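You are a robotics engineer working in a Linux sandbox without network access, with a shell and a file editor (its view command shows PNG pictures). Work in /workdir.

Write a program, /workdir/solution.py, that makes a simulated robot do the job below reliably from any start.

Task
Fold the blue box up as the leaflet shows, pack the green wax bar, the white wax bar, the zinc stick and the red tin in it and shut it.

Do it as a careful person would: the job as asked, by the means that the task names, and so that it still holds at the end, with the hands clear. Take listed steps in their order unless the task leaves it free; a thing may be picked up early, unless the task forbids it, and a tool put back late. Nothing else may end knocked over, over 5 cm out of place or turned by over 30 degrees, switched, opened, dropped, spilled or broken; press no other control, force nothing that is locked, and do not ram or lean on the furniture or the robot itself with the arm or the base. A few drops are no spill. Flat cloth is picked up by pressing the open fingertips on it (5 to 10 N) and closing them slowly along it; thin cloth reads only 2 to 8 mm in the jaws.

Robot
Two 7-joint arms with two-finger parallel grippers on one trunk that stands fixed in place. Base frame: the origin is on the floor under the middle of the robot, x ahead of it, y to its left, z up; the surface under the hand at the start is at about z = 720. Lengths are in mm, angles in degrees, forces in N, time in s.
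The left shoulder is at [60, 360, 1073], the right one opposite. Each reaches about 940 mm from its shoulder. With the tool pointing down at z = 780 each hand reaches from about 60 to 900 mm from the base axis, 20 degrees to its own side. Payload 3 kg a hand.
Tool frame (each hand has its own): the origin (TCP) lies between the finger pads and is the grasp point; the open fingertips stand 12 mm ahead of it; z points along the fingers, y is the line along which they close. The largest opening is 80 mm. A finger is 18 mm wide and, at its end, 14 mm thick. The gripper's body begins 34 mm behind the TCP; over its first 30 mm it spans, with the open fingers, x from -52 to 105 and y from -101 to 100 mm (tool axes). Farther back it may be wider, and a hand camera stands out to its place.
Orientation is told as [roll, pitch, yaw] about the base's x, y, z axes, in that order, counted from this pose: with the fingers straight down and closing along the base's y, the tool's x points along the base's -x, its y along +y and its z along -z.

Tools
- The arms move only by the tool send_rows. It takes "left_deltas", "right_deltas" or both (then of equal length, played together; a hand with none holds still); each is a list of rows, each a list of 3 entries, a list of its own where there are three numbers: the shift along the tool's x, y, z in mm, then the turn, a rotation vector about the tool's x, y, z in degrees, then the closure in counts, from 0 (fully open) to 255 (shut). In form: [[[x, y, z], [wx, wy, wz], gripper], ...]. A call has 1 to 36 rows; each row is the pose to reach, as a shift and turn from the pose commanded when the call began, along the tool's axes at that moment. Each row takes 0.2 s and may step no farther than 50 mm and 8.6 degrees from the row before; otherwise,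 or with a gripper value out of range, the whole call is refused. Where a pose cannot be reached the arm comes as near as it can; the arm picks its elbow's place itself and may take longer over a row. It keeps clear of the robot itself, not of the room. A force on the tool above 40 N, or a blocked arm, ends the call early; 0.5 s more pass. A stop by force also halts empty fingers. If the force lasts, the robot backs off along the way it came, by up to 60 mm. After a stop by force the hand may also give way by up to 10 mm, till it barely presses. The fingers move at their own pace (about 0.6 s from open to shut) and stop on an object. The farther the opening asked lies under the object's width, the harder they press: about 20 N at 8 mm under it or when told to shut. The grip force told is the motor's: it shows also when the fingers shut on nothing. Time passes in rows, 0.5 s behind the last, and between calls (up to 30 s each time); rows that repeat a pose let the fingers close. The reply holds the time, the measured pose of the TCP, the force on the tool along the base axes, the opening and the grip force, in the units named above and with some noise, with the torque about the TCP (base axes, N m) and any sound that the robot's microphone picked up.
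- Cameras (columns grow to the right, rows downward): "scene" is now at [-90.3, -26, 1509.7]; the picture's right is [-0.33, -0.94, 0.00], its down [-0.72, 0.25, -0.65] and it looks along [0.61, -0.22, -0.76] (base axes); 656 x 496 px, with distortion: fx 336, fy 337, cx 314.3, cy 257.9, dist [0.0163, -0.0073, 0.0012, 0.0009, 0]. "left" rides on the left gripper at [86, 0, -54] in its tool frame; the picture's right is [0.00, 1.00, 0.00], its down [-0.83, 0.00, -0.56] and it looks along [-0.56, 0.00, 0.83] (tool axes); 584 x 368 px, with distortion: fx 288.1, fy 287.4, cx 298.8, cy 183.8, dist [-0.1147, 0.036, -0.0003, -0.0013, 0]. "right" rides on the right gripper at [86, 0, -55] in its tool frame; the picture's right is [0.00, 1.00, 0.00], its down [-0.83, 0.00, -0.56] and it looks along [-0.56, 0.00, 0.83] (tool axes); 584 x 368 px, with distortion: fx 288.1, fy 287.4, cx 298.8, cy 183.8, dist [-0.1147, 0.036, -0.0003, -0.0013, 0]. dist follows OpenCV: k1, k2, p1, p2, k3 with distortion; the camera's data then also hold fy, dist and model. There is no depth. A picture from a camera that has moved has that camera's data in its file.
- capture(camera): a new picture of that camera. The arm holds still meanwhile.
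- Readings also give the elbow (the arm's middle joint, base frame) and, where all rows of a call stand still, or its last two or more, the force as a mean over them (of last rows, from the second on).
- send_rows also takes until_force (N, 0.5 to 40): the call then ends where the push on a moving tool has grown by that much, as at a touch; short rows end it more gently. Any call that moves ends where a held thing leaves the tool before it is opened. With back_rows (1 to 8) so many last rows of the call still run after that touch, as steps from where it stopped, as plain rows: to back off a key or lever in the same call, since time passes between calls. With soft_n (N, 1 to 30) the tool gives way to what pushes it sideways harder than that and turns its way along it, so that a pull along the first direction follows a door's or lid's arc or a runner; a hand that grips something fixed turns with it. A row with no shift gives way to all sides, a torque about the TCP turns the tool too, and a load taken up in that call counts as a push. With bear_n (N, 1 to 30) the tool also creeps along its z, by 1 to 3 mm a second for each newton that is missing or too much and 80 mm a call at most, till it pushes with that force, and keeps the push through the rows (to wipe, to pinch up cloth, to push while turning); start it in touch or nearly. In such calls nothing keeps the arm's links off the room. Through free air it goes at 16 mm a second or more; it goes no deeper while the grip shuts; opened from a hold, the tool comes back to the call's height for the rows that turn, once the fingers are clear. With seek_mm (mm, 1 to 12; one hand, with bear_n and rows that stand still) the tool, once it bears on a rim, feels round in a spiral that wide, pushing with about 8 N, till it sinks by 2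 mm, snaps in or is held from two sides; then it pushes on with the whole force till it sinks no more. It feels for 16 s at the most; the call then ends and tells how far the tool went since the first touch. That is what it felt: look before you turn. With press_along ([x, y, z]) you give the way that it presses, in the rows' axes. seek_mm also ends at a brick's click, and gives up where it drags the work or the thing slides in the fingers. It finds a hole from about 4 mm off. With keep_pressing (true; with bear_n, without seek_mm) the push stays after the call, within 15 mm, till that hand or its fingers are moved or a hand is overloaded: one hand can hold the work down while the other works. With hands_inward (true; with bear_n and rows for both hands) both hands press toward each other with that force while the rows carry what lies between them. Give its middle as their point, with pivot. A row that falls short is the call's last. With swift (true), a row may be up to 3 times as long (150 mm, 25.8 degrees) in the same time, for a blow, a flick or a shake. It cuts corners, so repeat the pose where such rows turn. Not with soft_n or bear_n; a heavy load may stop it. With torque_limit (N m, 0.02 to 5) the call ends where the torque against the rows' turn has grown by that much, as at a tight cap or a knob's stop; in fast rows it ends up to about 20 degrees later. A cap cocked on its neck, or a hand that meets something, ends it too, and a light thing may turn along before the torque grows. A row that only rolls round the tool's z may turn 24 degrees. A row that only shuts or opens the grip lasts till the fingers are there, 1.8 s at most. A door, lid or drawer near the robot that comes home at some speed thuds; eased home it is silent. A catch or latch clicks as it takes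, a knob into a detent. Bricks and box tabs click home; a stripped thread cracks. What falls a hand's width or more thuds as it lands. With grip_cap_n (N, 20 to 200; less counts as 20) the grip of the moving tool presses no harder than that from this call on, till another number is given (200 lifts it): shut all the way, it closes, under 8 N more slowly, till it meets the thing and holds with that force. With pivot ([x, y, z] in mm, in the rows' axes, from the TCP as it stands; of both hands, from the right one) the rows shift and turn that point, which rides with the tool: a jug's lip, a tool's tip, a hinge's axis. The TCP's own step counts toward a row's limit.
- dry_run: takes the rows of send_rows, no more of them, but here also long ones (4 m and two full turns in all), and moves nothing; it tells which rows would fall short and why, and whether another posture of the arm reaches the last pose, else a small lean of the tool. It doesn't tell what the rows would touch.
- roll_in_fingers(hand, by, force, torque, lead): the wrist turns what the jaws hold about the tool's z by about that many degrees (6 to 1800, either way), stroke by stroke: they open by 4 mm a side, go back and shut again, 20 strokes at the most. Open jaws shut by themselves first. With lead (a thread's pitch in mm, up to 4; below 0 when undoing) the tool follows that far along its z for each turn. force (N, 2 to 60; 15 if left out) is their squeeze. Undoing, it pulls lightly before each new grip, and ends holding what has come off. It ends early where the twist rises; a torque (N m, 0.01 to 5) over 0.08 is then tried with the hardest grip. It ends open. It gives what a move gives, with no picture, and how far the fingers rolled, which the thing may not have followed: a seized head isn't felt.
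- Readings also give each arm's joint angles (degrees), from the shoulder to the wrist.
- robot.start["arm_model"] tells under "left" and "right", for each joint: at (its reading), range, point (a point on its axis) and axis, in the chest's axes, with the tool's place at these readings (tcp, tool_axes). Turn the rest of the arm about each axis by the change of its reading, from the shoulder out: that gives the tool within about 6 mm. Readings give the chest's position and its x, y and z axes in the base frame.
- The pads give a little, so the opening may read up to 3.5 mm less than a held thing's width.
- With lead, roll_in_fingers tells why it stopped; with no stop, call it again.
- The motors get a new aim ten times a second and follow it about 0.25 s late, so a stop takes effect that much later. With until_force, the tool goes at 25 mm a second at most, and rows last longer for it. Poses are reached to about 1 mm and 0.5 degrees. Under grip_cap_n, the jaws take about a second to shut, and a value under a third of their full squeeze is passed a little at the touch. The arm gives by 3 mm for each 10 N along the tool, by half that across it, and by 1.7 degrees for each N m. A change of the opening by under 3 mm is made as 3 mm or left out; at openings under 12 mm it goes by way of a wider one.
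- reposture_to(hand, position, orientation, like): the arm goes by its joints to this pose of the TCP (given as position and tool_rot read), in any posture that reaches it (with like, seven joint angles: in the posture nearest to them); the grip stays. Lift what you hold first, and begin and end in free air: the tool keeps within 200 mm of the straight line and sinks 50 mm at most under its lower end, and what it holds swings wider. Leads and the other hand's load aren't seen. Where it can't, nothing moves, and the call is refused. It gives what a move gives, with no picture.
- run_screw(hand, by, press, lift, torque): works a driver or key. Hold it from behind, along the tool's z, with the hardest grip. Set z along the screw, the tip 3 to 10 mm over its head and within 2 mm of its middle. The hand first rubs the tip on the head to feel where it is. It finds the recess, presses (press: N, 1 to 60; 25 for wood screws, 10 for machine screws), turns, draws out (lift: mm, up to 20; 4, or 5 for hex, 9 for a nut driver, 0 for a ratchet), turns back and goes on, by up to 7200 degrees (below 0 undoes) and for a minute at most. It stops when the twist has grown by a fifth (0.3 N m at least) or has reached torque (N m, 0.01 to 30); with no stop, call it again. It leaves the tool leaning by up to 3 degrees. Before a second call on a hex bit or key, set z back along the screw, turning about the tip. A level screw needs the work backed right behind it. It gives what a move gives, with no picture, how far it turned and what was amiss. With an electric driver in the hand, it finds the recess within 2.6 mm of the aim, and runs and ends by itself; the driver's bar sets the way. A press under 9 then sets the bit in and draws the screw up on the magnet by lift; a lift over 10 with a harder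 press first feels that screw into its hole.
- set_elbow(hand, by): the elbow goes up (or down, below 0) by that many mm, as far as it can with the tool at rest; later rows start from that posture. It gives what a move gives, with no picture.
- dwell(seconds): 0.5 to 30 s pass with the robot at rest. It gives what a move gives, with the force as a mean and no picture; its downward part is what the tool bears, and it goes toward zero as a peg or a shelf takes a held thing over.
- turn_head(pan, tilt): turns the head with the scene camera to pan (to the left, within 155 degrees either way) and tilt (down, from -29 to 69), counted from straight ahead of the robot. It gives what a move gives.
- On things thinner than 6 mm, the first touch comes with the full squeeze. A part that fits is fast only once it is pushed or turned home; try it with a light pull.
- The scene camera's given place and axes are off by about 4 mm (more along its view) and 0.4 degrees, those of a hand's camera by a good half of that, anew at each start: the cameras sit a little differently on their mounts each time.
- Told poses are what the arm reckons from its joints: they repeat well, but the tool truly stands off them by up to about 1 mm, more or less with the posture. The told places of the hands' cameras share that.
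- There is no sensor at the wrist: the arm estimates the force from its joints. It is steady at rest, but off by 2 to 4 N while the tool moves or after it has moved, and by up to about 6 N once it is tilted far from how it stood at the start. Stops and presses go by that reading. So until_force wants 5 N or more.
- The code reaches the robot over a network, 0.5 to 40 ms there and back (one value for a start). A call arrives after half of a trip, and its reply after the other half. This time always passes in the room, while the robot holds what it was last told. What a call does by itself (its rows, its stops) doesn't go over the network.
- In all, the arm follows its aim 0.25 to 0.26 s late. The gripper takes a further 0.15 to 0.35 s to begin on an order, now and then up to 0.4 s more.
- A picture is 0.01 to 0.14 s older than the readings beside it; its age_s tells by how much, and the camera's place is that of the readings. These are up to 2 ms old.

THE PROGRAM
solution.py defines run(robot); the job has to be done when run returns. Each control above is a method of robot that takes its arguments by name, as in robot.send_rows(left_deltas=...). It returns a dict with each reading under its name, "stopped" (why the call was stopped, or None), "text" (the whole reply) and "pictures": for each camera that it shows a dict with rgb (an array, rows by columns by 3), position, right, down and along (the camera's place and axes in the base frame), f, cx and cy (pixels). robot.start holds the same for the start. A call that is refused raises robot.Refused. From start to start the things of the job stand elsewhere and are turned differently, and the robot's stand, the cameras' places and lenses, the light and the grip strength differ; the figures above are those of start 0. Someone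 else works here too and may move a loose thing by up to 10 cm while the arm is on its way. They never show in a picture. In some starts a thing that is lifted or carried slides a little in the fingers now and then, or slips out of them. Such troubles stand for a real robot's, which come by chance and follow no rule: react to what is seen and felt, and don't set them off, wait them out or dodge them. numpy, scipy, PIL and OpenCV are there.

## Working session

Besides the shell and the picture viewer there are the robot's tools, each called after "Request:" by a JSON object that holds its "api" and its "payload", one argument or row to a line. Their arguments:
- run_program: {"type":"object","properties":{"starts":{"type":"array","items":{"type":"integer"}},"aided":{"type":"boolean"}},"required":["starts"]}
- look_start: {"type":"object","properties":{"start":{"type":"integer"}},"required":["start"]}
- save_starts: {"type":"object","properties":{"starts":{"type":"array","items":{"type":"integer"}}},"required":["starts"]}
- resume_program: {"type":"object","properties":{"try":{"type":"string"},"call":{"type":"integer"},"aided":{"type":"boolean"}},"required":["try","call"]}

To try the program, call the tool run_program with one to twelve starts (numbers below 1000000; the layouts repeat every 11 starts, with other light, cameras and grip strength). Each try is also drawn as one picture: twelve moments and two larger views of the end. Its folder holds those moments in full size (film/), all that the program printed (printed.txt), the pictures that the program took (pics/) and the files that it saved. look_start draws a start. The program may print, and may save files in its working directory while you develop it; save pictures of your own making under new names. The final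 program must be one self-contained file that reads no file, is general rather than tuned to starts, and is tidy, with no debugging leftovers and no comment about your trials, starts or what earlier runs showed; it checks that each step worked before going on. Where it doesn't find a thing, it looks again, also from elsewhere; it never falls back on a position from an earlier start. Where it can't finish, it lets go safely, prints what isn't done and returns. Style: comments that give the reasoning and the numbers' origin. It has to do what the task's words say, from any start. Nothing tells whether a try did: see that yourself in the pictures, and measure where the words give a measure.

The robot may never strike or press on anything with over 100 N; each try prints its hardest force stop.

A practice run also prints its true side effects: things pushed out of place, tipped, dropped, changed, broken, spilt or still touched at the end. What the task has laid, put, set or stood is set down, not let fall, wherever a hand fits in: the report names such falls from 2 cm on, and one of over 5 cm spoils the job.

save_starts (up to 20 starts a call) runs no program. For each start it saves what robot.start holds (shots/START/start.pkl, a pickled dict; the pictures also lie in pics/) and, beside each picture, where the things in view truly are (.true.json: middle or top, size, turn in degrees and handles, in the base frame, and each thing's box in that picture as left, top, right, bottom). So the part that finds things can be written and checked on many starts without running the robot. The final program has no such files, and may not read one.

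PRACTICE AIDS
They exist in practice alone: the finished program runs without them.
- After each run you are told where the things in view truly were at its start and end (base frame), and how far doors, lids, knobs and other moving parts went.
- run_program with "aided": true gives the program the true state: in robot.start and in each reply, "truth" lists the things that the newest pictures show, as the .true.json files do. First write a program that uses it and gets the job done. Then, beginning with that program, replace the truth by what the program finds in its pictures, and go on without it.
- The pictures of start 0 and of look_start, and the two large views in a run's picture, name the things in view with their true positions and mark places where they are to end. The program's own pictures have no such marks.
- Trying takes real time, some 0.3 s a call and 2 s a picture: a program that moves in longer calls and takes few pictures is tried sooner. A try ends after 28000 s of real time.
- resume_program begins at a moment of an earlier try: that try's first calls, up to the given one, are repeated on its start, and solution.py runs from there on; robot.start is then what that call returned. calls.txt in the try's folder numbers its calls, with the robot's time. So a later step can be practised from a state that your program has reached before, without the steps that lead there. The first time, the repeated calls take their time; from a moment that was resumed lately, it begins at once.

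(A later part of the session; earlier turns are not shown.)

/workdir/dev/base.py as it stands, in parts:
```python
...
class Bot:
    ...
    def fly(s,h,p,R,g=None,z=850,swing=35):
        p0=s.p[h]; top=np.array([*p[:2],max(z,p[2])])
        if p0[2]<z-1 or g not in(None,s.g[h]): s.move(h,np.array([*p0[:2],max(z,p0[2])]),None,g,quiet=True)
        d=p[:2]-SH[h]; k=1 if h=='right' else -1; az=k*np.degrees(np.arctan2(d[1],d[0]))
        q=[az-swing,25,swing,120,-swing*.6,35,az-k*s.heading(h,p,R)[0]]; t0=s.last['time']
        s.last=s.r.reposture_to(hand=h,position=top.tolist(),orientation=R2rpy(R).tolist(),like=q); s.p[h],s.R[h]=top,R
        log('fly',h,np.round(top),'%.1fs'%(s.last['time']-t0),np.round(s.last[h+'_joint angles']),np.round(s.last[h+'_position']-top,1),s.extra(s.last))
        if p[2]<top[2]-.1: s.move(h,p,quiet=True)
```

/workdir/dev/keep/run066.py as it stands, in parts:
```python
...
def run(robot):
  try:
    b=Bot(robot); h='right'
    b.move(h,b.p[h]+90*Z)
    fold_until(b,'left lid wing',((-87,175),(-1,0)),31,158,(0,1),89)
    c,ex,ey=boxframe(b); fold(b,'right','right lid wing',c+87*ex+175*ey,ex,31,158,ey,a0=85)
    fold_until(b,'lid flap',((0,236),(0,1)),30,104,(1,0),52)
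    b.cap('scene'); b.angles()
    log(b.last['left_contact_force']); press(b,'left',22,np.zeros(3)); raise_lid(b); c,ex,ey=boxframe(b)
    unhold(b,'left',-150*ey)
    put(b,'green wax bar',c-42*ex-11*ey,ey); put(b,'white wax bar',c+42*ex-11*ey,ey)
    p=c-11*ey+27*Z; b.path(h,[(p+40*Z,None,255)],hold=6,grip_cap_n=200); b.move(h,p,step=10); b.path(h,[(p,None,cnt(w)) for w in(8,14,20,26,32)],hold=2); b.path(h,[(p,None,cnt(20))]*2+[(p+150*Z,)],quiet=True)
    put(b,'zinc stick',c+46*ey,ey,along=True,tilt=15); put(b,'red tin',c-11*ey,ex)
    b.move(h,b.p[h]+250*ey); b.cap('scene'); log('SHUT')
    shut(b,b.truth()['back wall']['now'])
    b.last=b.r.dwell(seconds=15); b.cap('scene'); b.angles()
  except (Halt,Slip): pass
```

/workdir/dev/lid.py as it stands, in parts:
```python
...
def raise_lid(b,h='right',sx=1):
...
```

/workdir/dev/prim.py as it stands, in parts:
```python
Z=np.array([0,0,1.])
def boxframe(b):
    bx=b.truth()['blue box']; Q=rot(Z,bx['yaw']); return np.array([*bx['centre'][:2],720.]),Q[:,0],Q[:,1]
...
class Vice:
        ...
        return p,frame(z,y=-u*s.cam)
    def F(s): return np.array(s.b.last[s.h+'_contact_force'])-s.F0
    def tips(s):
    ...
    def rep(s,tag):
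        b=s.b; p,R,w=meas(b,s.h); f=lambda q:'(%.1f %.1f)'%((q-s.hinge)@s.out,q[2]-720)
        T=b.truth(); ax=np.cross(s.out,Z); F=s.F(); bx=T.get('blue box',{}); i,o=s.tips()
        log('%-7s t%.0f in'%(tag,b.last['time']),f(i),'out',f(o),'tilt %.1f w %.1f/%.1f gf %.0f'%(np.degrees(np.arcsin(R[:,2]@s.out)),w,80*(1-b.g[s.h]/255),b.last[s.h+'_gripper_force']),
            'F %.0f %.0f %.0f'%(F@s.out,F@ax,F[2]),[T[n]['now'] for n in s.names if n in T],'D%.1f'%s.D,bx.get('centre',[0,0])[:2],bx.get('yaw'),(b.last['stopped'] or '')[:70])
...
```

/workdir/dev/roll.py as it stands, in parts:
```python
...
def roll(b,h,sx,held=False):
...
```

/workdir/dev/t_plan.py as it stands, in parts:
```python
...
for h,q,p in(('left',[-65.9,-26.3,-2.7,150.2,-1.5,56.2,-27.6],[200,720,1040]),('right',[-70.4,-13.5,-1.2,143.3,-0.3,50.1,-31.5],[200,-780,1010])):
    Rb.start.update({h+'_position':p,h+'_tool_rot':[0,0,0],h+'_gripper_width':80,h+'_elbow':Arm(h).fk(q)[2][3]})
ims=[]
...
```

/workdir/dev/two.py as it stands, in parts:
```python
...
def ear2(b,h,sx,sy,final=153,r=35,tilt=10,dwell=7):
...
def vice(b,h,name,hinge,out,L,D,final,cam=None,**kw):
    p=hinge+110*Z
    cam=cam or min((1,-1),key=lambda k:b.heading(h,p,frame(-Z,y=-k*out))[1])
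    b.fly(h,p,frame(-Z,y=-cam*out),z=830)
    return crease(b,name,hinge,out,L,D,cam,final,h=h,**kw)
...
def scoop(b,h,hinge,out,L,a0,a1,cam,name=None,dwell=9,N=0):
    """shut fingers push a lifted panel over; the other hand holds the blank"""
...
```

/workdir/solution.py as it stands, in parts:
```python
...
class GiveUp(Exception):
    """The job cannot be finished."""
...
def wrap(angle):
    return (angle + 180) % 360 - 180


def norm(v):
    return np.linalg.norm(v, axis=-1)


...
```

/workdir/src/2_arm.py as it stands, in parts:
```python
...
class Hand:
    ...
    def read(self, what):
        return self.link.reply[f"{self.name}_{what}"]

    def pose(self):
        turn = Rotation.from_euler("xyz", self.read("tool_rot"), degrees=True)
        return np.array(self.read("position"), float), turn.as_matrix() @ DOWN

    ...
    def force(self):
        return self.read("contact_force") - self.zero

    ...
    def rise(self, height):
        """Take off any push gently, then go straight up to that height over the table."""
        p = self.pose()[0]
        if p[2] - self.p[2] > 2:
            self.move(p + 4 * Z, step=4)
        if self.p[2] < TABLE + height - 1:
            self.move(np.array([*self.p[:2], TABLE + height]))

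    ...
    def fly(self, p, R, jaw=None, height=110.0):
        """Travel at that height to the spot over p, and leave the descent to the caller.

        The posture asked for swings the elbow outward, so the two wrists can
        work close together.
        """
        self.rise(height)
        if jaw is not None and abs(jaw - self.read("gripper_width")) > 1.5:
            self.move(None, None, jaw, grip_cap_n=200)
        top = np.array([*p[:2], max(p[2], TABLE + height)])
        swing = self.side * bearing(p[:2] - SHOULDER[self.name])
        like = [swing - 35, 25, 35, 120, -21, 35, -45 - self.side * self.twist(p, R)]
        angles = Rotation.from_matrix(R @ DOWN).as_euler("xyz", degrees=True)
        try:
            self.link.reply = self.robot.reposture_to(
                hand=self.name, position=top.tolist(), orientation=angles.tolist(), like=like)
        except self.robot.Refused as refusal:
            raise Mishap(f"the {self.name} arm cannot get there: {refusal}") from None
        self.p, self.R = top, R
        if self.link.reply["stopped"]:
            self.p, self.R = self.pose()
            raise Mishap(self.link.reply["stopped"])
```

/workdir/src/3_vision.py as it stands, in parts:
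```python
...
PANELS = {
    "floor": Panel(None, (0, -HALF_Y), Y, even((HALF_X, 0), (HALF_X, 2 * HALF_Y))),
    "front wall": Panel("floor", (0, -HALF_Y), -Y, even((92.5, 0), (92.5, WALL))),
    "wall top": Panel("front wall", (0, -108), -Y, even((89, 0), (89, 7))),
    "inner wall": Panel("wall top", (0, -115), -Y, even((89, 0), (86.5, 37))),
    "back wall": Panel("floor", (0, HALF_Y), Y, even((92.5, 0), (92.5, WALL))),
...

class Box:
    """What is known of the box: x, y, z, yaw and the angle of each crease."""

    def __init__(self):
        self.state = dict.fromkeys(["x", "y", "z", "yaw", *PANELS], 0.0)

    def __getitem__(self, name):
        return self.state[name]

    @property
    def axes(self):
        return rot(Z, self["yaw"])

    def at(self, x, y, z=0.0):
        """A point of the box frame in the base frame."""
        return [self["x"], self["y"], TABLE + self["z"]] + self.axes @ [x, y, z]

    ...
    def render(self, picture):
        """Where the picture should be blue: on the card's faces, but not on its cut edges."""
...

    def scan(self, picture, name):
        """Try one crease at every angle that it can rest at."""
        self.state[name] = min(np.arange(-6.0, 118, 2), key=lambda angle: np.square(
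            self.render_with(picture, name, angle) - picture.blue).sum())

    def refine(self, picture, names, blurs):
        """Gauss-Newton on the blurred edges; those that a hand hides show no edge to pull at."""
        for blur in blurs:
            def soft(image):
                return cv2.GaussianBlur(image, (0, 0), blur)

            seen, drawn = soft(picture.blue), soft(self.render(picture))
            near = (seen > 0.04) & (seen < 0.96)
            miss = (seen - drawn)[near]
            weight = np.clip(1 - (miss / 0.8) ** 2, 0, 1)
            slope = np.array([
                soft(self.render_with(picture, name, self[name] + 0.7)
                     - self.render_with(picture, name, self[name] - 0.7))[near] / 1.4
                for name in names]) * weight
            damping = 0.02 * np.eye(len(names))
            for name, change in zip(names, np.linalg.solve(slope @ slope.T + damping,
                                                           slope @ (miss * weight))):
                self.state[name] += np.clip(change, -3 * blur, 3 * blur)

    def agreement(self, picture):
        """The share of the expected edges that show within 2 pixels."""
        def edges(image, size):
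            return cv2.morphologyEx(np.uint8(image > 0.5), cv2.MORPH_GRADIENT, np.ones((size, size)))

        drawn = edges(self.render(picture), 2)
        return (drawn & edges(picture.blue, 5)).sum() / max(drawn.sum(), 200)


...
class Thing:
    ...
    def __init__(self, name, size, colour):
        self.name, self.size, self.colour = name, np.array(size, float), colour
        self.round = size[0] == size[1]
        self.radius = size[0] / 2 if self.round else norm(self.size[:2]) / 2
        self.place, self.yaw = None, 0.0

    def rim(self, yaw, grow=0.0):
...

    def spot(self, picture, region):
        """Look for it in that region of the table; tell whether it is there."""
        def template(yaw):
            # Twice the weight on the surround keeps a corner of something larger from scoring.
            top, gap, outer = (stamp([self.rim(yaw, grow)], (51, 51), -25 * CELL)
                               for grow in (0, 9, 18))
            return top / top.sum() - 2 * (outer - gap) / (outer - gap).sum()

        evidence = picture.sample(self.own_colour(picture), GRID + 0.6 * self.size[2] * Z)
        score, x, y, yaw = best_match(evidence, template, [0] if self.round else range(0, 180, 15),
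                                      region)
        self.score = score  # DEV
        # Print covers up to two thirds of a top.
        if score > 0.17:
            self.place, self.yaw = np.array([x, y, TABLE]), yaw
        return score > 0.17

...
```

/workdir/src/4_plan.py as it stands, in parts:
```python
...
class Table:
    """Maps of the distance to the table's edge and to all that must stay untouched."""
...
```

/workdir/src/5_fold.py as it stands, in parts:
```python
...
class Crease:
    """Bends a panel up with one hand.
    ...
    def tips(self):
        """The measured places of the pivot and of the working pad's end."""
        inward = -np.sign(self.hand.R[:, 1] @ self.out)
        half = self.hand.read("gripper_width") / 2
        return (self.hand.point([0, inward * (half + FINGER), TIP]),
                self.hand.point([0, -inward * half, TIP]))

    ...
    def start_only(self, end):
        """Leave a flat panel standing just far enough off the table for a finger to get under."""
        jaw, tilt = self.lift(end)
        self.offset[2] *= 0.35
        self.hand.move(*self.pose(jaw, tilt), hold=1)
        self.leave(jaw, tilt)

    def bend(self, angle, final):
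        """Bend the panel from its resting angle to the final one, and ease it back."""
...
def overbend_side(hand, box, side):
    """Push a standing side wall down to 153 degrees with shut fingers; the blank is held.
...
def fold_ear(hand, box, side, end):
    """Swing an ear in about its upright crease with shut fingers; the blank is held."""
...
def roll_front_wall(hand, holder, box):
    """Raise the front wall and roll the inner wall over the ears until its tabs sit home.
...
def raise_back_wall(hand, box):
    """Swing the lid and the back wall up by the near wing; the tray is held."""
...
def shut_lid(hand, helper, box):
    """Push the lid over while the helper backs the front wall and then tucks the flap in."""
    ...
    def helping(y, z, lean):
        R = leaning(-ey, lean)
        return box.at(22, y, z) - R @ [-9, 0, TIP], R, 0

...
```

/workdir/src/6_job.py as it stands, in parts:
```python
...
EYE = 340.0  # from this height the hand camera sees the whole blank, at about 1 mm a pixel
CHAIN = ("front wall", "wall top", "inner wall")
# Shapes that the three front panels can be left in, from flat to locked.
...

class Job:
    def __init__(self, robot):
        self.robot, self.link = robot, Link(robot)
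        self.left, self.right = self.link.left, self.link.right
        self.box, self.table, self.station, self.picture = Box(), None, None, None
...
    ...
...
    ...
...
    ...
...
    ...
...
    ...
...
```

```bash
        self.bias = np.zeros(3)  # the right hand camera's offset on its mount, in the tool frame
        self.things = [Thing("green wax bar", (75, 48, 24), "green"),
                       Thing("white wax bar", (75, 48, 24), "white"),
                       Thing("zinc stick", (70, 27, 26), "yellow"),
                       Thing("red tin", (48, 48, 22), "red")]
        self.packed = []

    def until(self, aim, done, act, tries=4):
        """Act until a look shows that the aim is reached."""
        while not done():
            if not tries:
                raise GiveUp(f"could not get {aim}")
            tries -= 1
            log("==", aim, "t%.0f" % self.link.reply["time"])  # DEV
            try:
                act()
            except Mishap as mishap:
                print(f"Getting {aim}: {mishap}")
                log("MISHAP", mishap, "| line", traceback.format_tb(mishap.__traceback__)[-3:][0].split(",")[1:3])  # DEV
                self.let_go()

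    def let_go(self):
        """Unload, open and lift whichever hand is down."""
        for hand in (self.right, self.left):
            p, R = hand.pose()
            if p[2] < TABLE + 200:
                hand.move(p + 2 * Z, R, step=4)
                jaw = hand.read("gripper_width")
                if jaw > 1.5:
                    hand.set_jaw(min(80, jaw + 12), grip_cap_n=200)
                hand.rise(p[2] - TABLE + 110)
        if self.left.p[1] < 300:
            self.left_aside()

    def left_aside(self):
        """The left hand waits higher than the leaflet stands, out of the camera's view."""
        if norm(self.left.p[:2] - [410, 330]) > 5:
            self.left.fly(np.array([410, 330, 0.0]), upright(-X), height=320, start=130)

    def left_away(self):
        """The left hand leaves the whole table to the right one."""
        if self.left.p[1] < 700:
            self.left_aside()
            self.left.fly(np.array([200, 720, 0.0]), upright(rot(Z, 40) @ -X), height=320)

    # ------------------------------------------------------------ looking

    def overview(self, turn=0):
        """The head camera's picture with both arms out of its way."""
        self.left_away()
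        aside = rot(Z, turn - 72)
        self.right.fly([*SHOULDER["right"], 0] + aside @ [440, 0, 0],
                       upright(aside @ rot(Z, 32) @ -X), height=290)
        reply = self.robot.capture(camera="scene")
        keep(reply, "scene", "scene", self)  # DEV
        return reply["pictures"]["scene"]

    def photograph(self, point, camera_side):
        """The right hand's picture from straight over that point, the fingers tipped aside."""
        R = leaning(camera_side, -22)
        # Between 380 and 700 mm from the shoulder the hand can take any heading at this height.
        ray = point[:2] - SHOULDER["right"]
        spot = SHOULDER["right"] + ray * np.clip(norm(ray), 380, 700) / norm(ray)
        eye = np.array([*spot, TABLE + EYE]) + 22 * camera_side
        self.right.fly(eye - R @ CAMERA, R, 80)
        reply = self.robot.capture(camera="right")
        keep(reply, "right", "hand", self)  # DEV
        self.picture = Picture(reply["pictures"]["right"], R @ self.bias)
        return self.picture

    def easier(self, point, camera_side):
        """That side or its opposite, whichever twists the right wrist less."""
        return min(camera_side, -camera_side,
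                   key=lambda side: abs(self.right.twist(point, upright(side))))

    def fit(self, picture, bent):
        """Fit the box to a picture; the creases named may have any angle by now."""
        box, pose = self.box, ["x", "y", "yaw"]
        for blurs in ((5, 4, 3, 2), (2, 1.5, 1, 1)):
            for name in bent:
                if name == "front wall":
                    box.scan(picture, CHAIN, CHAIN_SHAPES)
                else:
                    box.scan(picture, [name], np.arange(-6.0, 112, 2)[:, None])
            loose = [name for name in PANELS if name not in CHAIN[1:]
                     and (name in bent or box[name] > 10 and "ear" not in name)]
            box.refine(picture, pose + loose * (blurs[0] < 5), blurs)
        return box.agreement(picture) > 0.62

    def look(self, *bent):
        """Measure the box from above. If it is not where it was, search for it."""
        box = self.box
        for attempt in range(4):
            known, middle = dict(box.state), box.at(0, 50)
            picture = self.photograph(middle, self.easier(middle, box.axes[:, 0]))
            found = self.fit(picture, bent)
            report(self, picture)  # DEV
            if found and norm(box.at(0, 50) - middle) < 30:
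                return
            if not found:
                box.state = known
                box.search(Picture(self.overview()) if attempt == 2 else picture, 45)
        raise GiveUp("the box does not look as it should")

    def look_for(self, thing, trail=()):
        """Measure a thing from straight above: where it was, along its trail, or anywhere."""
        table = (self.table.edge > 0) & (self.table.room > 10)
        for place in (thing.place, *trail, None):
            if place is None:
                if not any(thing.spot(Picture(self.overview(turn)), table) for turn in (0, -35)):
                    break
                place = thing.place
            for _ in range(2):
                side = rot(Z, bearing(place[:2] - SHOULDER["right"])) @ -Y
                picture = self.photograph(place, side)
                if not thing.spot(picture, table & (norm(GRID - place) < 150)):
                    break
                thing.measure(picture)
                report_thing(thing)  # DEV
                if norm(thing.place - place) < 35:
                    return
                place = thing.place
        raise GiveUp(f"the {thing.name} is nowhere to be seen")

    def survey(self):
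        """Find everything with the head camera, and learn how the hand camera sits."""
        box = self.box
        for turn in (0, -35, 25):
            data = self.overview(turn)
            scene = Picture(data)
            hidden = hidden_by_arms(scene, self.link)
            box.search(scene, 180)
            box.refine(scene, ["x", "y", "yaw"], (2, 2, 1, 1))
            table = Table(scene, hidden, box)
            for thing in self.things:
                thing.spot(scene, (table.edge > 0) & (table.room > 0))
            missing = [thing.name for thing in self.things if thing.place is None]
            missing += ["blue box"] * int(box.agreement(scene) < 0.55)
            if not missing:
                break
        else:
            raise GiveUp("not found: " + ", ".join(missing))
        from_head = box.at(0, 50)
        self.until("the hand camera checked", self.calibrate, self.look)
        error = box.at(0, 50) - from_head
        self.table = Table(Picture(data, error), hidden, box) if norm(error) < 20 else table
        self.table.set_apart(self.things)
        self.station = self.table.choose_station()
        log("station", self.station, "bias", self.bias, "head error", error)  # DEV

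    def calibrate(self):
        """Seen with the hand turned half round, the blank shifts by twice the camera's offset.

        Its known size tells the camera's height.
        """
        box, seen = self.box, []
        middle = box.at(0, 50)
        side = -self.easier(middle, box.axes[:, 0])
        twist = self.right.twist(middle, upright(side))
        side = rot(Z, np.clip(twist, -140, 140) - twist) @ side
        for camera_side in (side, -side):
            picture = self.photograph(middle, camera_side)
            box.refine(picture, ["x", "y", "z", "yaw"], (6, 5, 4, 3, 2, 1, 1, 1))
            seen.append(box.at(0, 50))
            box.state["z"] = 0.0
            if box.agreement(picture) < 0.7:
                return False
        true = np.array([*np.mean(seen, axis=0)[:2], TABLE])
        if norm(true - seen[1]) > 11:
            return False
        self.bias = self.right.R.T @ (true - seen[1])
        box.state["x"] += true[0] - seen[1][0]
        box.state["y"] += true[1] - seen[1][1]
        return True

    # ------------------------------------------------------------ moving things

    def carry(self, thing, goal, camera_side=None, by_ends=False):
        """Take a thing that was just measured, and set its foot down at the goal.

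        It travels just high enough to pass the box's walls.
        """
        hand, width = self.right, thing.size[0 if by_ends else 1]
        x, y, _ = self.box.axes.T @ (thing.place - self.box.at(0, 0))
        boxed = abs(x) < HALF_X and abs(y) < HALF_Y and self.box["front wall"] > 45
        start = thing.place + CARD * Z * (abs(x) < 130 and -155 < y < 266)
        ray = start[:2] - SHOULDER["right"]
        jaw = min(80, width + (8 if boxed else 22))
        rims = np.vstack([other.place + other.rim(other.yaw)
                          for other in self.things if other is not thing])
        # Taken by its ends, the stick is set so close to the back wall that the hand has to
        # lean away from the lid.
        lean = -15 if by_ends else 0
        last = -45 if camera_side is None else hand.twist(goal, upright(camera_side))

        def cost(R):
            fingers = [start + k * (jaw / 2 + 8) * R[:, 1] for k in (-1, 1)]
            clear = min(norm(rims - finger).min() for finger in fingers)
            twist = hand.twist(start, R)
            across_reach = abs(R[:2, 1] @ ray) / norm(ray) * short_of(760, norm(ray))
            return (abs(twist - last) + 50 * short_of(clear, 16) + 50 * short_of(145, abs(twist))
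                    + 20 * across_reach)

        yaws = range(0, 360, 15) if thing.round else thing.yaw + 90 * by_ends + np.array([0, 180])
        R = min((upright(rot(Z, yaw) @ X) for yaw in yaws), key=cost)
        first = hand.twist(start, R)
        if camera_side is None:
            last = np.clip(first, -100, 100)
            # Beyond its upright reach the hand leans toward its shoulder.
            lean = 25 * ramp(norm(ray), 750, 810) * -np.sign(R[:2, 0] @ ray)
        R = leaning(R[:, 0], lean)
        grip = 16 * Z - 7 * R[:, 2]  # the fingertips stay 11 mm over the thing's foot
        hand.fly(start + grip, R, jaw, height=170)
        hand.move(start + grip + 30 * Z)
        if hand.lower_to(start + grip) > 4:
            raise Mishap(f"the fingers met something beside the {thing.name}")
        hand.move(None, None, width - 10, hold=6, grip_cap_n=20)
        held = hand.read("gripper_width")
        log("grip", held, hand.read("gripper_force"))  # DEV
        if abs(held + 1.5 - width) > 4:
            raise Mishap(f"the jaws did not get the {thing.name}")

        way = self.table.choose_way(thing.place, np.array([*goal[:2], TABLE]))
        x, y, _ = ((way - self.box.at(0, 0)) @ self.box.axes).T
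        past_lid = self.box["back wall"] > 10 and ((abs(x) < 210) & (y > 60)).any()
        height = 165 if past_lid else 49 if self.box["left side"] + self.box["right side"] > 20 else 36
        swing = last + bearing(goal[:2] - SHOULDER["right"]) - first - bearing(ray)
        turns = [rot(Z, k * swing) for k in np.linspace(0, 1, len(way))]
        poses = [(p + turn @ grip + height * Z, turn @ R) for p, turn in zip(way, turns)]
        try:
            hand.move(*poses[0], step=12, holding=True)
            hand.path(poses[1:], step=25, turn=6, hold=1, holding=True)
            if hand.read("gripper_width") < held - 4:
                raise Mishap(f"the {thing.name} slipped out of the fingers")
            # A touch well above the goal means that something lies under it.
            short = hand.lower_to(goal + turns[-1] @ grip)
            log("set", thing.name, "short %.1f" % short, hand.read("gripper_width"))  # DEV
            if short > 12:
                hand.path(poses[::-1], step=25, turn=6, holding=True)
                raise Mishap(f"there is no room for the {thing.name} where it should go")
        except Mishap:
            if hand.read("gripper_width") > held - 4:
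                hand.lower_to(np.array([*hand.p[:2], TABLE + grip[2]]))
            raise
        finally:
            thing.place = np.array([*hand.pose()[0][:2], TABLE])
            thing.trail = way[::-4]
        thing.yaw += swing
        hand.move(None, None, held + 6, hold=3)
        hand.move(hand.p + 30 * Z, step=10)
        hand.rise(170)

    def clear_way(self, route):
        """Set the things that are still to be packed aside, where they are not in the way."""
        loose = [thing for thing in self.things if thing not in self.packed]
        for thing in loose:
            def parking():
                return self.table.choose_parking(thing, [t for t in loose if t is not thing], route)

            def parked():
                self.left_away()
                self.look_for(thing, thing.trail)
                return parking() is None

            if parking() is not None:
                self.until(f"the {thing.name} out of the way", parked,
                           lambda: self.carry(thing, parking()))

    def box_pose(self):
        return np.array([self.box["x"], self.box["y"], self.box["yaw"]])

    def tow(self):
        """Pinch a standing side wall and slide the box to where both arms reach it."""
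        hand, box = self.right, self.box
        route = self.table.choose_route(self.box_pose(), self.station)
        self.clear_way(route)
        side = "right" if box["right side"] > 55 else "left"
        ey = box.axes[:, 1]
        lean = rot(ey, SIDES[side] * max(0, 86 - box[f"{side} side"]))
        # With things in the box, the fingertips have to stay above them.
        p = box.at(SIDES[side] * HALF_X, 0, CARD / 2) + (42 if self.packed else 34) * lean @ Z
        turns = [rot(Z, yaw - box["yaw"]) for yaw in route[:, 2]]
        points = [[x, y, TABLE] + turn @ (p - box.at(0, 0)) for (x, y, _), turn in zip(route, turns)]
        R = min((lean @ upright(k * ey) for k in (1, -1)), key=lambda R: max(
            abs(hand.twist(point, turn @ R)) for point, turn in zip(points, turns)))
        hand.fly(p - 25 * R[:, 2], R, 26, height=170)
        hand.move(p - 25 * R[:, 2])
        hand.move(p, step=10)
        hand.move(None, None, 0, hold=5, grip_cap_n=20)
        try:
            hand.path([(point, turn @ R) for point, turn in zip(points, turns)],
                      step=15, turn=5, hold=2)
        finally:
            reached = norm(np.array(points) - hand.pose()[0]).argmin()
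            box.state.update(zip(("x", "y", "yaw"), route[reached]))
        hand.move(None, None, 26, hold=4)
        hand.move(hand.p - 60 * hand.R[:, 2])

    def settle(self):
        """Make sure, from the newest look, that the box is at its station and nothing is near it."""
        def stationed():
            off = self.box_pose() - self.station
            return norm(off[:2]) < 18 and abs(wrap(off[2])) < 7

        def tow_and_look():
            try:
                self.tow()
            except Mishap:
                self.let_go()
            self.look()

        x, y, _ = np.moveaxis((GRID - self.box.at(0, 0)) @ self.box.axes, -1, 0)
        near = (abs(x) < 170) & (y > -190) & (y < 310) & (self.table.room > 25)
        if [thing for thing in self.things if thing not in self.packed
                and thing.spot(self.picture, near & (self.table.edge > 0), 0.27)]:
            self.clear_way(self.box_pose()[None])
        self.until("the box to where both arms reach it", stationed, tow_and_look)

    # ------------------------------------------------------------ the leaflet's steps

    def fold(self, name, along, camera_side, final, enough):
        """Bend one panel with the right hand until it rests at no less than enough."""
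        box = self.box

        def done():
            self.look(name)
            return box[name] >= enough

        def act():
            side = box.axes @ camera_side
            if abs(self.right.twist(box.at(*PANELS[name].hinge), upright(side))) > 135:
                side = -side
            Crease(self.right, box, name, along, side).bend(box[name], final)

        self.until(f"the {name} folded", done, act, tries=6)

    def raise_sides(self):
        box = self.box
        self.clear_way(self.table.choose_route(self.box_pose(), self.station))

        def space(side):
            beside = box.at(SIDES[side] * 190, 0)
            # The wall that ends up nearer to the robot is the handier one to tow by.
            return min(lookup(self.table.room, [beside])[0], 40) + SIDES[side]

        for side in sorted(SIDES, key=space, reverse=True):
            self.fold(f"{side} side", 0 * Y, Y, 122, 58)
            self.settle()

        def done():
            self.left_aside()
            self.look("left side", "right side")
            return min(box["left side"], box["right side"]) >= 85

        def act():
            self.right.fly(box.at(0, 200), upright(box.axes[:, 1]), height=130)
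            self.left.hold_down(box.at(0, -95, CARD), -box.axes[:, 1], 12, 40)
            for side in SIDES:
                if box[f"{side} side"] < 85:
                    overbend_side(self.right, box, side)
            self.right.move(self.right.p + 60 * box.axes[:, 1])

        self.until("the sides upright", done, act)

    def fold_ears(self, end):
        box, names = self.box, [f"{side} {end} ear" for side in SIDES]

        def done():
            self.left_aside()
            self.look(*names)
            return min(box[name] for name in names) >= 78

        def act():
            self.settle()
            self.left_aside()
            if end == "front":
                self.right.hold_down(box.at(0, 135, CARD), box.axes[:, 1], 15, 80, 22)
            else:
                self.hold_front_wall()
            for side, name in zip(SIDES, names):
                if box[name] < 78:
                    fold_ear(self.left if end == "front" else self.right, box, side, end)

        self.until(f"the {end} ears folded in", done, act)

    def hold_front_wall(self):
        """The left hand pins the tray by its doubled front wall, leaning far out."""
        box = self.box
        self.right.fly(box.at(0, 170), upright(box.axes[:, 0]), height=200)
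        self.left.hold_down(box.at(0, -66, 42.5), -box.axes[:, 1], 38, 80)
        note(self.left, "wall top")  # DEV

    def lock_front_wall(self):
        box = self.box

        def done():
            self.left_aside()
            self.look("front wall")
            return box["front wall"] > 80 and box["inner wall"] > 80

        def act():
            self.settle()
            self.left_aside()
            if box["inner wall"] < 15:
                # The wall top is too narrow to stay flat, so the bend centres on its middle.
                self.right.fly(box.at(0, 200), upright(box.axes[:, 1]), height=130)
                Crease(self.left, box, "inner wall", 0 * X, box.axes[:, 0], 5).start_only(42)
            else:
                roll_front_wall(self.left, self.right, box)

        self.until("the front wall rolled over and locked", done, act, tries=8)

    def fold_lid(self):
        """Wings and flap are creased against the table, before the back wall lifts them off it."""
        box = self.box
        self.settle()
        for side in SIDES:
            self.fold(f"{side} lid wing", 67 * Y, Y, 158, 88)
        self.fold("lid flap", 0 * X, X, 104, 52)

        def done():
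            self.left_aside()
            self.look("back wall", "lid")
            return box["back wall"] > 27

        def act():
            self.settle()
            self.left_aside()
            self.hold_front_wall()
            raise_back_wall(self.right, box)

        self.until("the back wall raised", done, act)

    def pack(self):
        """The bars lie along the sides, the stick along the back, the tin between the bars."""
        box = self.box
        green, white, stick, tin = self.things
        self.left_away()

        def put(thing, x, y, camera_side, by_ends=False):
            def done():
                self.look()
                self.look_for(thing, thing.trail)
                askew = wrap(2 * (thing.yaw - box["yaw"] - 90 * (not by_ends))) / 2
                return norm(thing.place - box.at(x, y)) < 6 and (thing.round or abs(askew) < 7)

            def act():
                self.carry(thing, box.at(x, y, CARD), box.axes @ camera_side, by_ends)

            self.until(f"the {thing.name} packed", done, act, tries=5)
            self.packed.append(thing)

        def parted():
            self.look()
            for bar in (green, white):
                self.look_for(bar)
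            return (white.place - green.place) @ box.axes[:, 0] > 103

        def part_bars():
            hand, gap = self.right, (green.place + white.place) / 2 + 27 * Z
            hand.fly(gap, upright(box.axes[:, 1]), 0, height=170)
            hand.move(gap + 25 * Z)
            if hand.lower_to(gap) > 4:
                raise Mishap("the fingers did not get between the wax bars")
            hand.path([(None, None, jaw) for jaw in (8, 14, 20, 26, 33)], hold=2)
            hand.set_jaw(20)
            hand.rise(170)

        # The fingers need room beside the bars, so these are pushed apart afterwards.
        put(green, -42, -11, Y)
        put(white, 42, -11, Y)
        self.until("the wax bars pushed apart", parted, part_bars)
        lane = ((green.place + white.place) / 2 - box.at(0, 0)) @ box.axes[:, 0]
        put(stick, 0, 46, Y, by_ends=True)
        put(tin, lane, -11, X)

    def shut(self):
        box = self.box

        def done():
            self.left_aside()
            self.look("lid and wall")
            return box["back wall"] + box["lid"] > 173

        def act():
            self.settle()
            self.left_aside()
            shut_lid(self.right, self.left, box)

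        self.until("the lid shut", done, act)

    def steps(self):
        return [("find the box and the things", self.survey),
                ("raise the sides", self.raise_sides),
                ("fold the front ears in", lambda: self.fold_ears("front")),
                ("roll the front wall over", self.lock_front_wall),
                ("fold the back ears in", lambda: self.fold_ears("back")),
                ("fold the wings, the flap and the back wall", self.fold_lid),
                ("pack the four things", self.pack),
                ("shut the lid", self.shut)]


def run(robot):
    job = Job(robot)
    steps = job.steps()
    steps = resume(job, steps)  # DEV
    try:
        while steps:
            checkpoint(job, steps)  # DEV
            steps[0][1]()
            steps.pop(0)
        print("The box is folded, packed and shut.")
    except (GiveUp, Mishap, robot.Refused) as trouble:
        print(f"Stopped: {trouble}. Not done: " + "; ".join(name for name, _ in steps) + ".")
        log(traceback.format_exc())  # DEV
    try:
        job.let_go()
    except (Mishap, robot.Refused) as trouble:
        print(f"The hands could not be moved clear: {trouble}")
E
head -5 runs/068_start4/calls.txt; grep -h "TOUCH\|held thing" runs/05[7-9]*/log.txt | head -3 | cut -c1-400
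```

```text
1 1.3 s send_rows
2 4.7 s reposture_to
3 5.4 s send_rows
4 7.5 s reposture_to
5 7.5 s capture
[-2  8  0 24 24] v6.6 [1. 2. 3.] 23.8 4.9 stopped in row 4 (left hand): the held thing left the tool; the commanded pose is now the measured one
[-2  8  0 18 18] v7.9 [2. 2. 1.] 10.6 9.0 stopped in row 5 (left hand): the held thing left the tool; the commanded pose is now the measured one
```

```bash
cd /workdir; python3 - <<'E'
def sub(f,*pairs):
    s=open(f).read()
    for a,b in zip(pairs[::2],pairs[1::2]):
        assert a in s,a; s=s.replace(a,b)
    open(f,'w').write(s)
open('dev/ed.py','w').write('''def sub(f,*pairs):
    import glob; f=glob.glob('/workdir/src/%s*.py'%f)[0] if isinstance(f,int) else f
    s=open(f).read()
    for a,b in zip(pairs[::2],pairs[1::2]):
        assert a in s,a; s=s.replace(a,b)
    open(f,'w').write(s)
def span(f,a,b,new):
    import glob; f=glob.glob('/workdir/src/%s*.py'%f)[0] if isinstance(f,int) else f
    s=open(f).read(); i=s.index(a); j=s.index(b,i) if b else len(s); open(f,'w').write(s[:i]+new+s[j:])
''')
sub('src/2_arm.py',"        self.rise(height)\n","        self.rise(min(height, 130))\n")
s=open('src/3_vision.py').read(); a=s.index('    def scan('); b=s.index('    def refine(')
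s=s[:a]+'''    def scan(self, picture, name):
        """Try a crease, with those that bend along with it, in every shape it can rest in."""
        names, shapes = SHAPES.get(name, ([name], np.arange(-6.0, 112, 2)[:, None]))

        def misfit(shape):
            self.state.update(zip(names, shape))
            return np.square(self.render(picture) - picture.blue).sum()

        self.state.update(zip(names, min(shapes, key=misfit)))

'''+s[b:]
s=s.replace('''

class Box:''','''
# Creases that bend together, with the shapes they pass through from flat to finished.
SHAPES = {
    "front wall": (("front wall", "wall top", "inner wall"),
                   [(0, 0, 0), (0, 1, 8), (0, 3, 19), (12, 8, 28), (28, 18, 38), (42, 35, 45),
                    (54, 52, 55), (68, 62, 62), (89, 88, 93)]),
    "back wall": (("back wall", "lid"),
                  [*((k, 0) for k in range(0, 54, 3)), *((54, k) for k in range(0, 57, 3)),
                   *((k, k + 3) for k in range(54, 90, 2))]),
}


class Box:''').replace("self.place, self.yaw = None, 0.0","self.place, self.yaw = None, 0.0\n        self.trail = ()  # where it was carried last, in case it fell on the way").replace("def spot(self, picture, region):","def spot(self, picture, region, least=0.17):").replace("score > 0.17","score > least")
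s=s.replace('''    def agreement(''','''    def fit(self, picture, bent):
        """Fit pose and angles, and tell whether that came off; bent creases may be anywhere."""
        for name in bent:
            self.scan(picture, name)
        self.refine(picture, ["x", "y", "yaw"], (6, 5, 4, 3, 2, 2))
        for name in bent:
            self.scan(picture, name)
        # Panels that stand inside the outline show too little to be followed all the time.
        loose = [name for name in PANELS if name in bent or abs(self[name]) > 10
                 and not name.endswith(("ear", "top", "inner wall"))]
        self.refine(picture, ["x", "y", "yaw", *loose], (2, 1.5, 1, 1))
        return self.agreement(picture) > 0.62

    def agreement(''')
open('src/3_vision.py','w').write(s)
s=open('src/6_job.py').read(); a=s.index('    def fit('); b=s.index('    def look(self'); s=s[:a]+s[b:]
a=s.index('CHAIN = ('); b=s.index('\n\nclass Job'); s=s[:a]+s[b:]
s=s.replace("self.fit(picture","box.fit(picture").replace(", start=130","").replace('self.look("back wall", "lid")','self.look("back wall")').replace('self.look("lid and wall")','self.look("back wall")')
open('src/6_job.py','w').write(s)
E
cat > dev/dbg.py <<'E'

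# ---- DEV ONLY
import pickle, time, traceback, zlib, base64
_log=open('log.txt','w',buffering=1)
np.set_printoptions(precision=1,suppress=True,linewidth=200)
def log(*a): print(*a,file=_log)
def truth(rep): return {t['name'].replace('blue box ',''):t for t in rep.get('truth') or []}
class _D: n=0; T={}; job=None; steps=None; shot={}
_N=['left side','right side','left front ear','right front ear','front wall','wall top','inner wall','left back ear','right back ear','back wall','lid','left lid wing','right lid wing','lid flap']
_A=[' S','/',' FE','/',' F','/','/',' BE','/',' B','/',' W','/',' fl']
def _ang(g): return re.sub(r' [A-Za-z]+[-0?/]+(?= |$)','',''.join(a+('%.0f'%g(n) if g(n) is not None else '?') for a,n in zip(_A,_N)))
def _tr(T=None):
    T=_D.T if T is None else T; b=T.get('blue box'); return (b and '[%d %d %d]'%(*b['centre'][:2],b['yaw'])+(' tilt%d'%b['tilt'] if b.get('tilt',0)>1 else '') or '')+_ang(lambda n:T[n]['now'] if n in T else None)
class Spy:
    def __init__(s,r): s.r=r; s.start=r.start; s.Refused=r.Refused
    def __getattr__(s,k):
        def f(**kw):
            _D.n+=1; rep=getattr(s.r,k)(**kw); _D.T=truth(rep)
            x=' | '.join(l for l in rep['text'].split('\n') if l and not l.startswith(('time','left_','right_','chest','head','left joints','right joints','stops so far')))
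            if x and k!='capture': log('   !',_D.n,x[:150])
            return rep
        return f
def keep(rep,cam,tag,job):
    pic=dict(rep['pictures'][cam]); pic['rgb']=cv2.imencode('.png',np.asarray(pic['rgb'],np.uint8))[1]
    pickle.dump(dict(pic=pic,truth=truth(rep),state=dict(job.box.state),bias=job.right.R@job.bias),open('d%03d_%s.pkl'%(_D.n,tag),'wb'))
    if job.station is not None: checkpoint(job,None)
def report(job,pic):
    b=job.box; log('look',_D.n,'a%.2f [%.1f %.1f %.1f]'%(b.agreement(pic),b['x'],b['y'],wrap(b['yaw']))+_ang(b.state.get),*(('| true',_tr()) if _D.T else ()))
def report_thing(t):
    r=_D.T.get(t.name); log('thing',_D.n,t.name[:5],'%.2f'%t.score,t.place[:2],*(('err',t.place[:2]-r['centre'][:2],'%.0f'%(wrap(2*(t.yaw-r['yaw']))/2*(not t.round)),'z',r['centre'][2]) if r else ()))
def note(h,tag):
    b=_D.job.box; log('   ',tag,_D.n,h.name[0],np.round((h.pose()[0]-b.at(0,0))@b.axes,1),'F',np.round(h.force()@b.axes).astype(int),'w',h.read('gripper_width'),_tr())
def _cnote(s,tag):
    h=s.hand; f=lambda q:'(%.1f %.1f)'%((q-s.hinge)@s.out,q[2]-720); F=h.force(); i,o=s.tips()
    log('     ',tag,_D.n,f(i),f(o),'w%.1f/%.0f g%.0f F %.0f %.0f %.0f'%(h.read('gripper_width'),h.jaw,h.read('gripper_force'),F@s.out,F@np.cross(s.out,Z),F[2]),_tr())
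Crease.note=_cnote
def checkpoint(job,steps):
    if steps is not None:
        _D.steps=len(steps); log('#####',steps[0][0],'call',_D.n,'t%.0f'%job.link.reply['time'])
        if len(steps)<=STOP: raise GiveUp('dev stop')
    if job.station is None: return
    if not hasattr(_D,'tab'): _D.tab=1; open('table.z','wb').write(zlib.compress(pickle.dumps([np.int16(np.clip(m,-400,400)) for m in(job.table.edge,job.table.room)])))
    pickle.dump(dict(n=_D.n,steps=_D.steps,box=job.box.state,things=[(t.place,t.yaw) for t in job.things],packed=[job.things.index(t) for t in job.packed],bias=job.bias,station=job.station,
        hands=[(h.p,h.R,h.jaw) for h in(job.left,job.right)],reply={k:v for k,v in job.link.reply.items() if k not in('pictures','truth')}),open('c%03d.pkl'%_D.n,'wb'))
def spy(robot):
    r=Spy(robot)
    if STATE: r.start=pickle.loads(base64.b64decode(STATE[0]))['reply']
    return r
def resume(job,steps):
    _D.job=job
    if not STATE: return steps
    s=pickle.loads(base64.b64decode(STATE[0])); _D.n=s['n']; job.box.state=s['box']; job.bias=s['bias']; job.station=s['station']; job.packed=[job.things[i] for i in s['packed']]
    job.table=Table.__new__(Table); job.table.edge,job.table.room=[m.astype(float) for m in pickle.loads(zlib.decompress(base64.b64decode(STATE[1])))]
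    for t,v in zip(job.things,s['things']): t.place,t.yaw=v
    for h,v in zip((job.left,job.right),s['hands']): h.p,h.R,h.jaw=v
    return steps[-s['steps']:]
E
sed -i 's/^    job = Job(robot)/    robot = spy(robot)  # DEV\n    job = Job(robot)/' src/6_job.py
cat > dev/build.py <<'E'
"""build.py final | build.py [stop=N] [from=RUN:CALL] [extra=file]"""
import sys,glob,base64,py_compile,os
os.chdir('/workdir'); o=dict(a.split('=') for a in sys.argv[1:] if '=' in a)
s=''.join(open(f).read() for f in sorted(glob.glob('src/[0-9]*.py')))
if 'final' in sys.argv: s=''.join(l for l in s.splitlines(True) if not l.rstrip().endswith('# DEV'))
else:
    st=None
    if 'from' in o:
        r,c=o['from'].split(':'); d=glob.glob('runs/%s*'%r)[0]; st=[base64.b64encode(open(d+'/'+f,'rb').read()) for f in('c%03d.pkl'%int(c),'table.z')]; print(d)
    s+=open('dev/dbg.py').read()+'STOP=%s\nSTATE=%r\n'%(o.get('stop',0),st)+(open(o['extra']).read() if 'extra' in o else '')
open('solution.py','w').write(s); py_compile.compile('solution.py',doraise=True); print(len(s.splitlines()),'lines')
E
python3 dev/build.py
cat > dev/t_port.py <<'E'
import numpy as np,os
from scipy.spatial.transform import Rotation as Rot
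os.chdir('/tmp'); D=np.diag([-1.,1,-1])
class Fake:
    class Refused(Exception): pass
    def __init__(s):
        s.p={'left':np.array([410,330,1040.]),'right':np.array([400,-540,1000.])}; s.R={h:D for h in s.p}; s.w={h:80 for h in s.p}; s.rows=[]; s.start=s.rep()
    def rep(s):
        r=dict(time=0,stopped=None,text='',truth=[dict(name='blue box',centre=[550,-205,721],yaw=194,tilt=0)])
        for h in s.p:
            z=min((s.p[h]+s.R[h]@[0,k*(s.w[h]/2+14),12])[2] for k in(1,-1)); f=max(0,721.5-z)*(z<718)
            r.update({h+'_position':s.p[h]+[0,0,f],h+'_tool_rot':Rot.from_matrix(s.R[h]@D).as_euler('xyz',degrees=True),h+'_gripper_width':s.w[h],h+'_gripper_force':10,h+'_contact_force':np.array([0,0,f/.42]),h+'_joint angles':[0]})
        return r
    def send_rows(s,left_deltas=None,right_deltas=None,**k):
        h='left' if left_deltas else 'right'; p,R=s.p[h],s.R[h]
        for d,w,g in left_deltas or right_deltas:
            s.p[h],s.R[h],s.w[h]=p+R@d,R@Rot.from_rotvec(w,degrees=True).as_matrix(),80*(1-g/255); s.rows.append(np.r_[s.p[h],40*s.R[h].ravel(),s.w[h]/2])
        return s.rep()
    def reposture_to(s,hand,position,orientation,like): s.p[hand]=np.array(position); s.R[hand]=Rot.from_euler('xyz',orientation,degrees=True).as_matrix()@D; return s.rep()
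    def dwell(s,seconds): return s.rep()
    def capture(s,camera): return s.rep()
O={}; exec(''.join(open('/workdir/dev/%s.py'%f).read() for f in('base','prim','two','roll','lid')),O)
N={}; exec(open('/workdir/solution.py').read(),N)
def cmp(tag,old,new,**st):
    a,f=Fake(),Fake(); b=O['b']=O['Bot'](a); O['c'],O['ex'],O['ey']=O['boxframe'](b); exec(old,O)
    j=N['_D'].job=N['Job'](f); j.box.state.update(x=550,y=-205,yaw=194,**{k.replace('_',' '):v for k,v in st.items()}); N.update(L=j.left,R=j.right,box=j.box); exec(new,N)
    A,B=np.array(a.rows),np.array(f.rows); A=np.linspace(A[:-1],A[1:],20).reshape(-1,13); d=np.linalg.norm(B[:,None]-A,axis=2).min(1)
    print(tag,''.join('%d'%min(9,round(x)) for x in d))
cmp('ear',"ear2(b,'left',1,-1)","fold_ear(L,box,'right','front')")
cmp('ear',"ear2(b,'right',1,1)","fold_ear(R,box,'right','back')")
for k,n in((1,'right'),(-1,'left')): cmp('side',"scoop(b,'right',c+%d*91.5*ex+35*ey,%d*ex,39,60,153,ey,N=26)"%(k,k),"overbend_side(R,box,'%s')"%n,left_side=70,right_side=70)
cmp('roll',"roll(b,'left',1)","roll_front_wall(L,R,box)")
cmp('raise',"raise_lid(b)","raise_back_wall(R,box)")
cmp('shut',"shut(b,37)","shut_lid(R,L,box)",back_wall=37)
cmp('wing',"fold(b,'right','x',c+87*ex+175*ey,ex,31,158,ey)","Crease(R,box,'right lid wing',67*Y,box.axes[:,1]).bend(0,158)")
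cmp('wing',"fold(b,'right','x',c-87*ex+175*ey,-ex,31,158,ey,a0=70)","Crease(R,box,'left lid wing',67*Y,box.axes[:,1]).bend(70,158)")
cmp('iw',"vice(b,'left','inner wall',c-110.5*ey,-ey,42,33,122,cam=-1,first=42,then=[])","Crease(L,box,'inner wall',0*X,box.axes[:,0],5).start_only(42)")
E
python3 dev/t_port.py
```

```text
1667 lines
ear 091000000000000000000000000000000000000000000000000009
ear 0910000000000000000000000000000000000000099
side 03000000000000000000000000009
side 03000000000000000000000000009
roll 0000000000000000000009100000000000000000000000000000000000000000000000000000000000000000377700000000003555999999999999988887766666666666666666111
raise 0000000000000000000000000000001199999999
shut 999999900000000000000000010100000000000000009999999999999999999990000009999999990000011111222222223
wing 9110000000000000000000000000000000110111111111111111111111111111123555432226667777767777777666677777677768787766677677766688888888743223337877788
wing 90000000000000000000000000000000000000000000000000000000000000000010
iw 911111110000000111111111100111111111111111000111111111100011111
```

```bash
cd /workdir; sed -i 's/return box.at(22, y, z) - R @ \[-9, 0, TIP\], R, 0/return box.at(22, y, z) - R @ [-9, 0, TIP], R, 80/' src/5_fold.py; python3 dev/build.py
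```

```text
1667 lines
```

Request:
{"api": "run_program", "payload": {
  "starts": [7],
  "aided": true
}}

```text
start 7: the program ran to its end; ended at 504 s after 271 calls; force stops 3, the hardest at 50 N; side effects: none; picture: runs/069_start7/film.png
truly, at the start (base frame, mm): blue box middle [628.0, -283.0, 721.0], turned -91.0 degrees; green wax bar middle [508.0, -56.0, 732.0], turned -62.0 degrees; blue box inside top [629.0, -283.0, 723.0], turned -91.0 degrees; white wax bar middle [599.0, 6.0, 732.0], turned 4.0 degrees; zinc stick middle [561.0, -484.0, 733.0], turned 80.0 degrees; red tin middle [762.0, -463.0, 731.0], turned 30.0 degrees; blue box left side middle [630.0, -172.0, 721.0], turned to 0.0 degrees (shut 90.0, open 0.0); blue box left front ear middle [540.0, -171.0, 721.0], turned to 0.0 degrees (shut 90.0, open 0.0); blue box left back ear middle [718.0, -174.0, 721.0], turned to 0.0 degrees (shut 90.0, open 0.0); blue box right front ear middle [536.0, -393.0, 721.0], turned to 0.0 degrees (shut 90.0, open 0.0); blue box inner wall middle [494.0, -281.0, 721.0], turned to 0.0 degrees (shut 90.0, open 0.0); blue box left lid wing middle [804.0, -185.0, 721.0], turned to 0.0 degrees (shut 90.0, open 0.0); blue box wall top middle [516.0, -281.0, 721.0], turned to -0.0 degrees (shut 90.0, open 0.0); blue box front wall middle [539.0, -282.0, 721.0], turned to -0.0 degrees (shut 90.0, open 0.0); blue box right side middle [626.0, -394.0, 721.0], turned to 0.0 degrees (shut 90.0, open 0.0); blue box back wall middle [716.0, -285.0, 721.0], turned to -0.0 degrees (shut 90.0, open 0.0)
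truly, at the end (base frame, mm): blue box middle [484.0, -223.0, 722.0], turned -161.0 degrees; green wax bar middle [546.0, 111.0, 732.0], turned -52.0 degrees; blue box inside top [484.0, -225.0, 723.0], turned -161.0 degrees; white wax bar middle [464.0, 183.0, 732.0], turned 23.0 degrees; zinc stick middle [420.0, 93.0, 733.0], turned 177.0 degrees; red tin middle [663.0, 58.0, 731.0], turned 73.0 degrees; blue box right side middle [390.0, -257.0, 739.0], turned to 65.1 degrees (shut 90.0, open 0.0); blue box right back ear middle [419.0, -340.0, 739.0], turned to -0.0 degrees (shut 90.0, open 0.0); blue box right front ear middle [360.0, -172.0, 739.0], turned to -0.0 degrees (shut 90.0, open 0.0); blue box back wall middle [513.0, -307.0, 722.0], turned to -0.0 degrees (shut 90.0, open 0.0); blue box front wall middle [454.0, -140.0, 722.0], turned to 0.1 degrees (shut 90.0, open 0.0); blue box wall top middle [447.0, -118.0, 722.0], turned to -0.0 degrees (shut 90.0, open 0.0); blue box right lid wing middle [446.0, -422.0, 722.0], turned to 0.0 degrees (shut 90.0, open 0.0); blue box inner wall middle [439.0, -97.0, 722.0], turned to -0.0 degrees (shut 90.0, open 0.0); blue box left side middle [573.0, -192.0, 741.0], turned to 79.9 degrees (shut 90.0, open 0.0); blue box lid middle [541.0, -386.0, 722.0], turned to 0.0 degrees (shut 90.0, open 0.0)
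truly, parts that move: blue box left side turns from 90 (shut) to 0 (open) degrees: 0 at the start, 0 to 135.5 on the way, 79.9 at the end; blue box left front ear turns from 90 (shut) to 0 (open) degrees: 0 at the start, -2.4 to 0.1 on the way, -1.2 at the end; blue box left back ear turns from 90 (shut) to 0 (open) degrees: 0 at the start, -2.4 to 0.1 on the way, -1.2 at the end; blue box right front ear turns from 90 (shut) to 0 (open) degrees: 0 at the start, 0 to 0 on the way, -0 at the end; blue box inner wall turns from 90 (shut) to 0 (open) degrees: 0 at the start, 0 to 0 on the way, -0 at the end; blue box left lid wing turns from 90 (shut) to 0 (open) degrees: 0 at the start, 0 to 0 on the way, 0 at the end; blue box wall top turns from 90 (shut) to 0 (open) degrees: -0 at the start, -0 to -0 on the way, -0 at the end; blue box front wall turns from 90 (shut) to 0 (open) degrees: -0 at the start, -0 to 0.3 on the way, 0.1 at the end
Getting the left side folded: stopped in row 2 (right hand): the force on the tool passed its limit at 50 N (the readings are from after the stop); the commanded pose is now the measured one
Getting the left side folded: stopped in row 3 (right hand): the force on the tool passed its limit at 40 N (the readings are from after the stop); the commanded pose is now the measured one
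Getting the left side folded: stopped in row 10 (right hand): the force on the tool passed its limit at 50 N (the readings are from after the stop); the commanded pose is now the measured one
Getting the box to where both arms reach it: a pose is out of the right arm's reach
Stopped: a pose is out of the right arm's reach. Not done: raise the sides; fold the front ears in; roll the front wall over; fold the back ears in; fold the wings, the flap and the back wall; pack the four things; shut the lid.
The hands could not be moved clear: a pose is out of the right arm's reach
```

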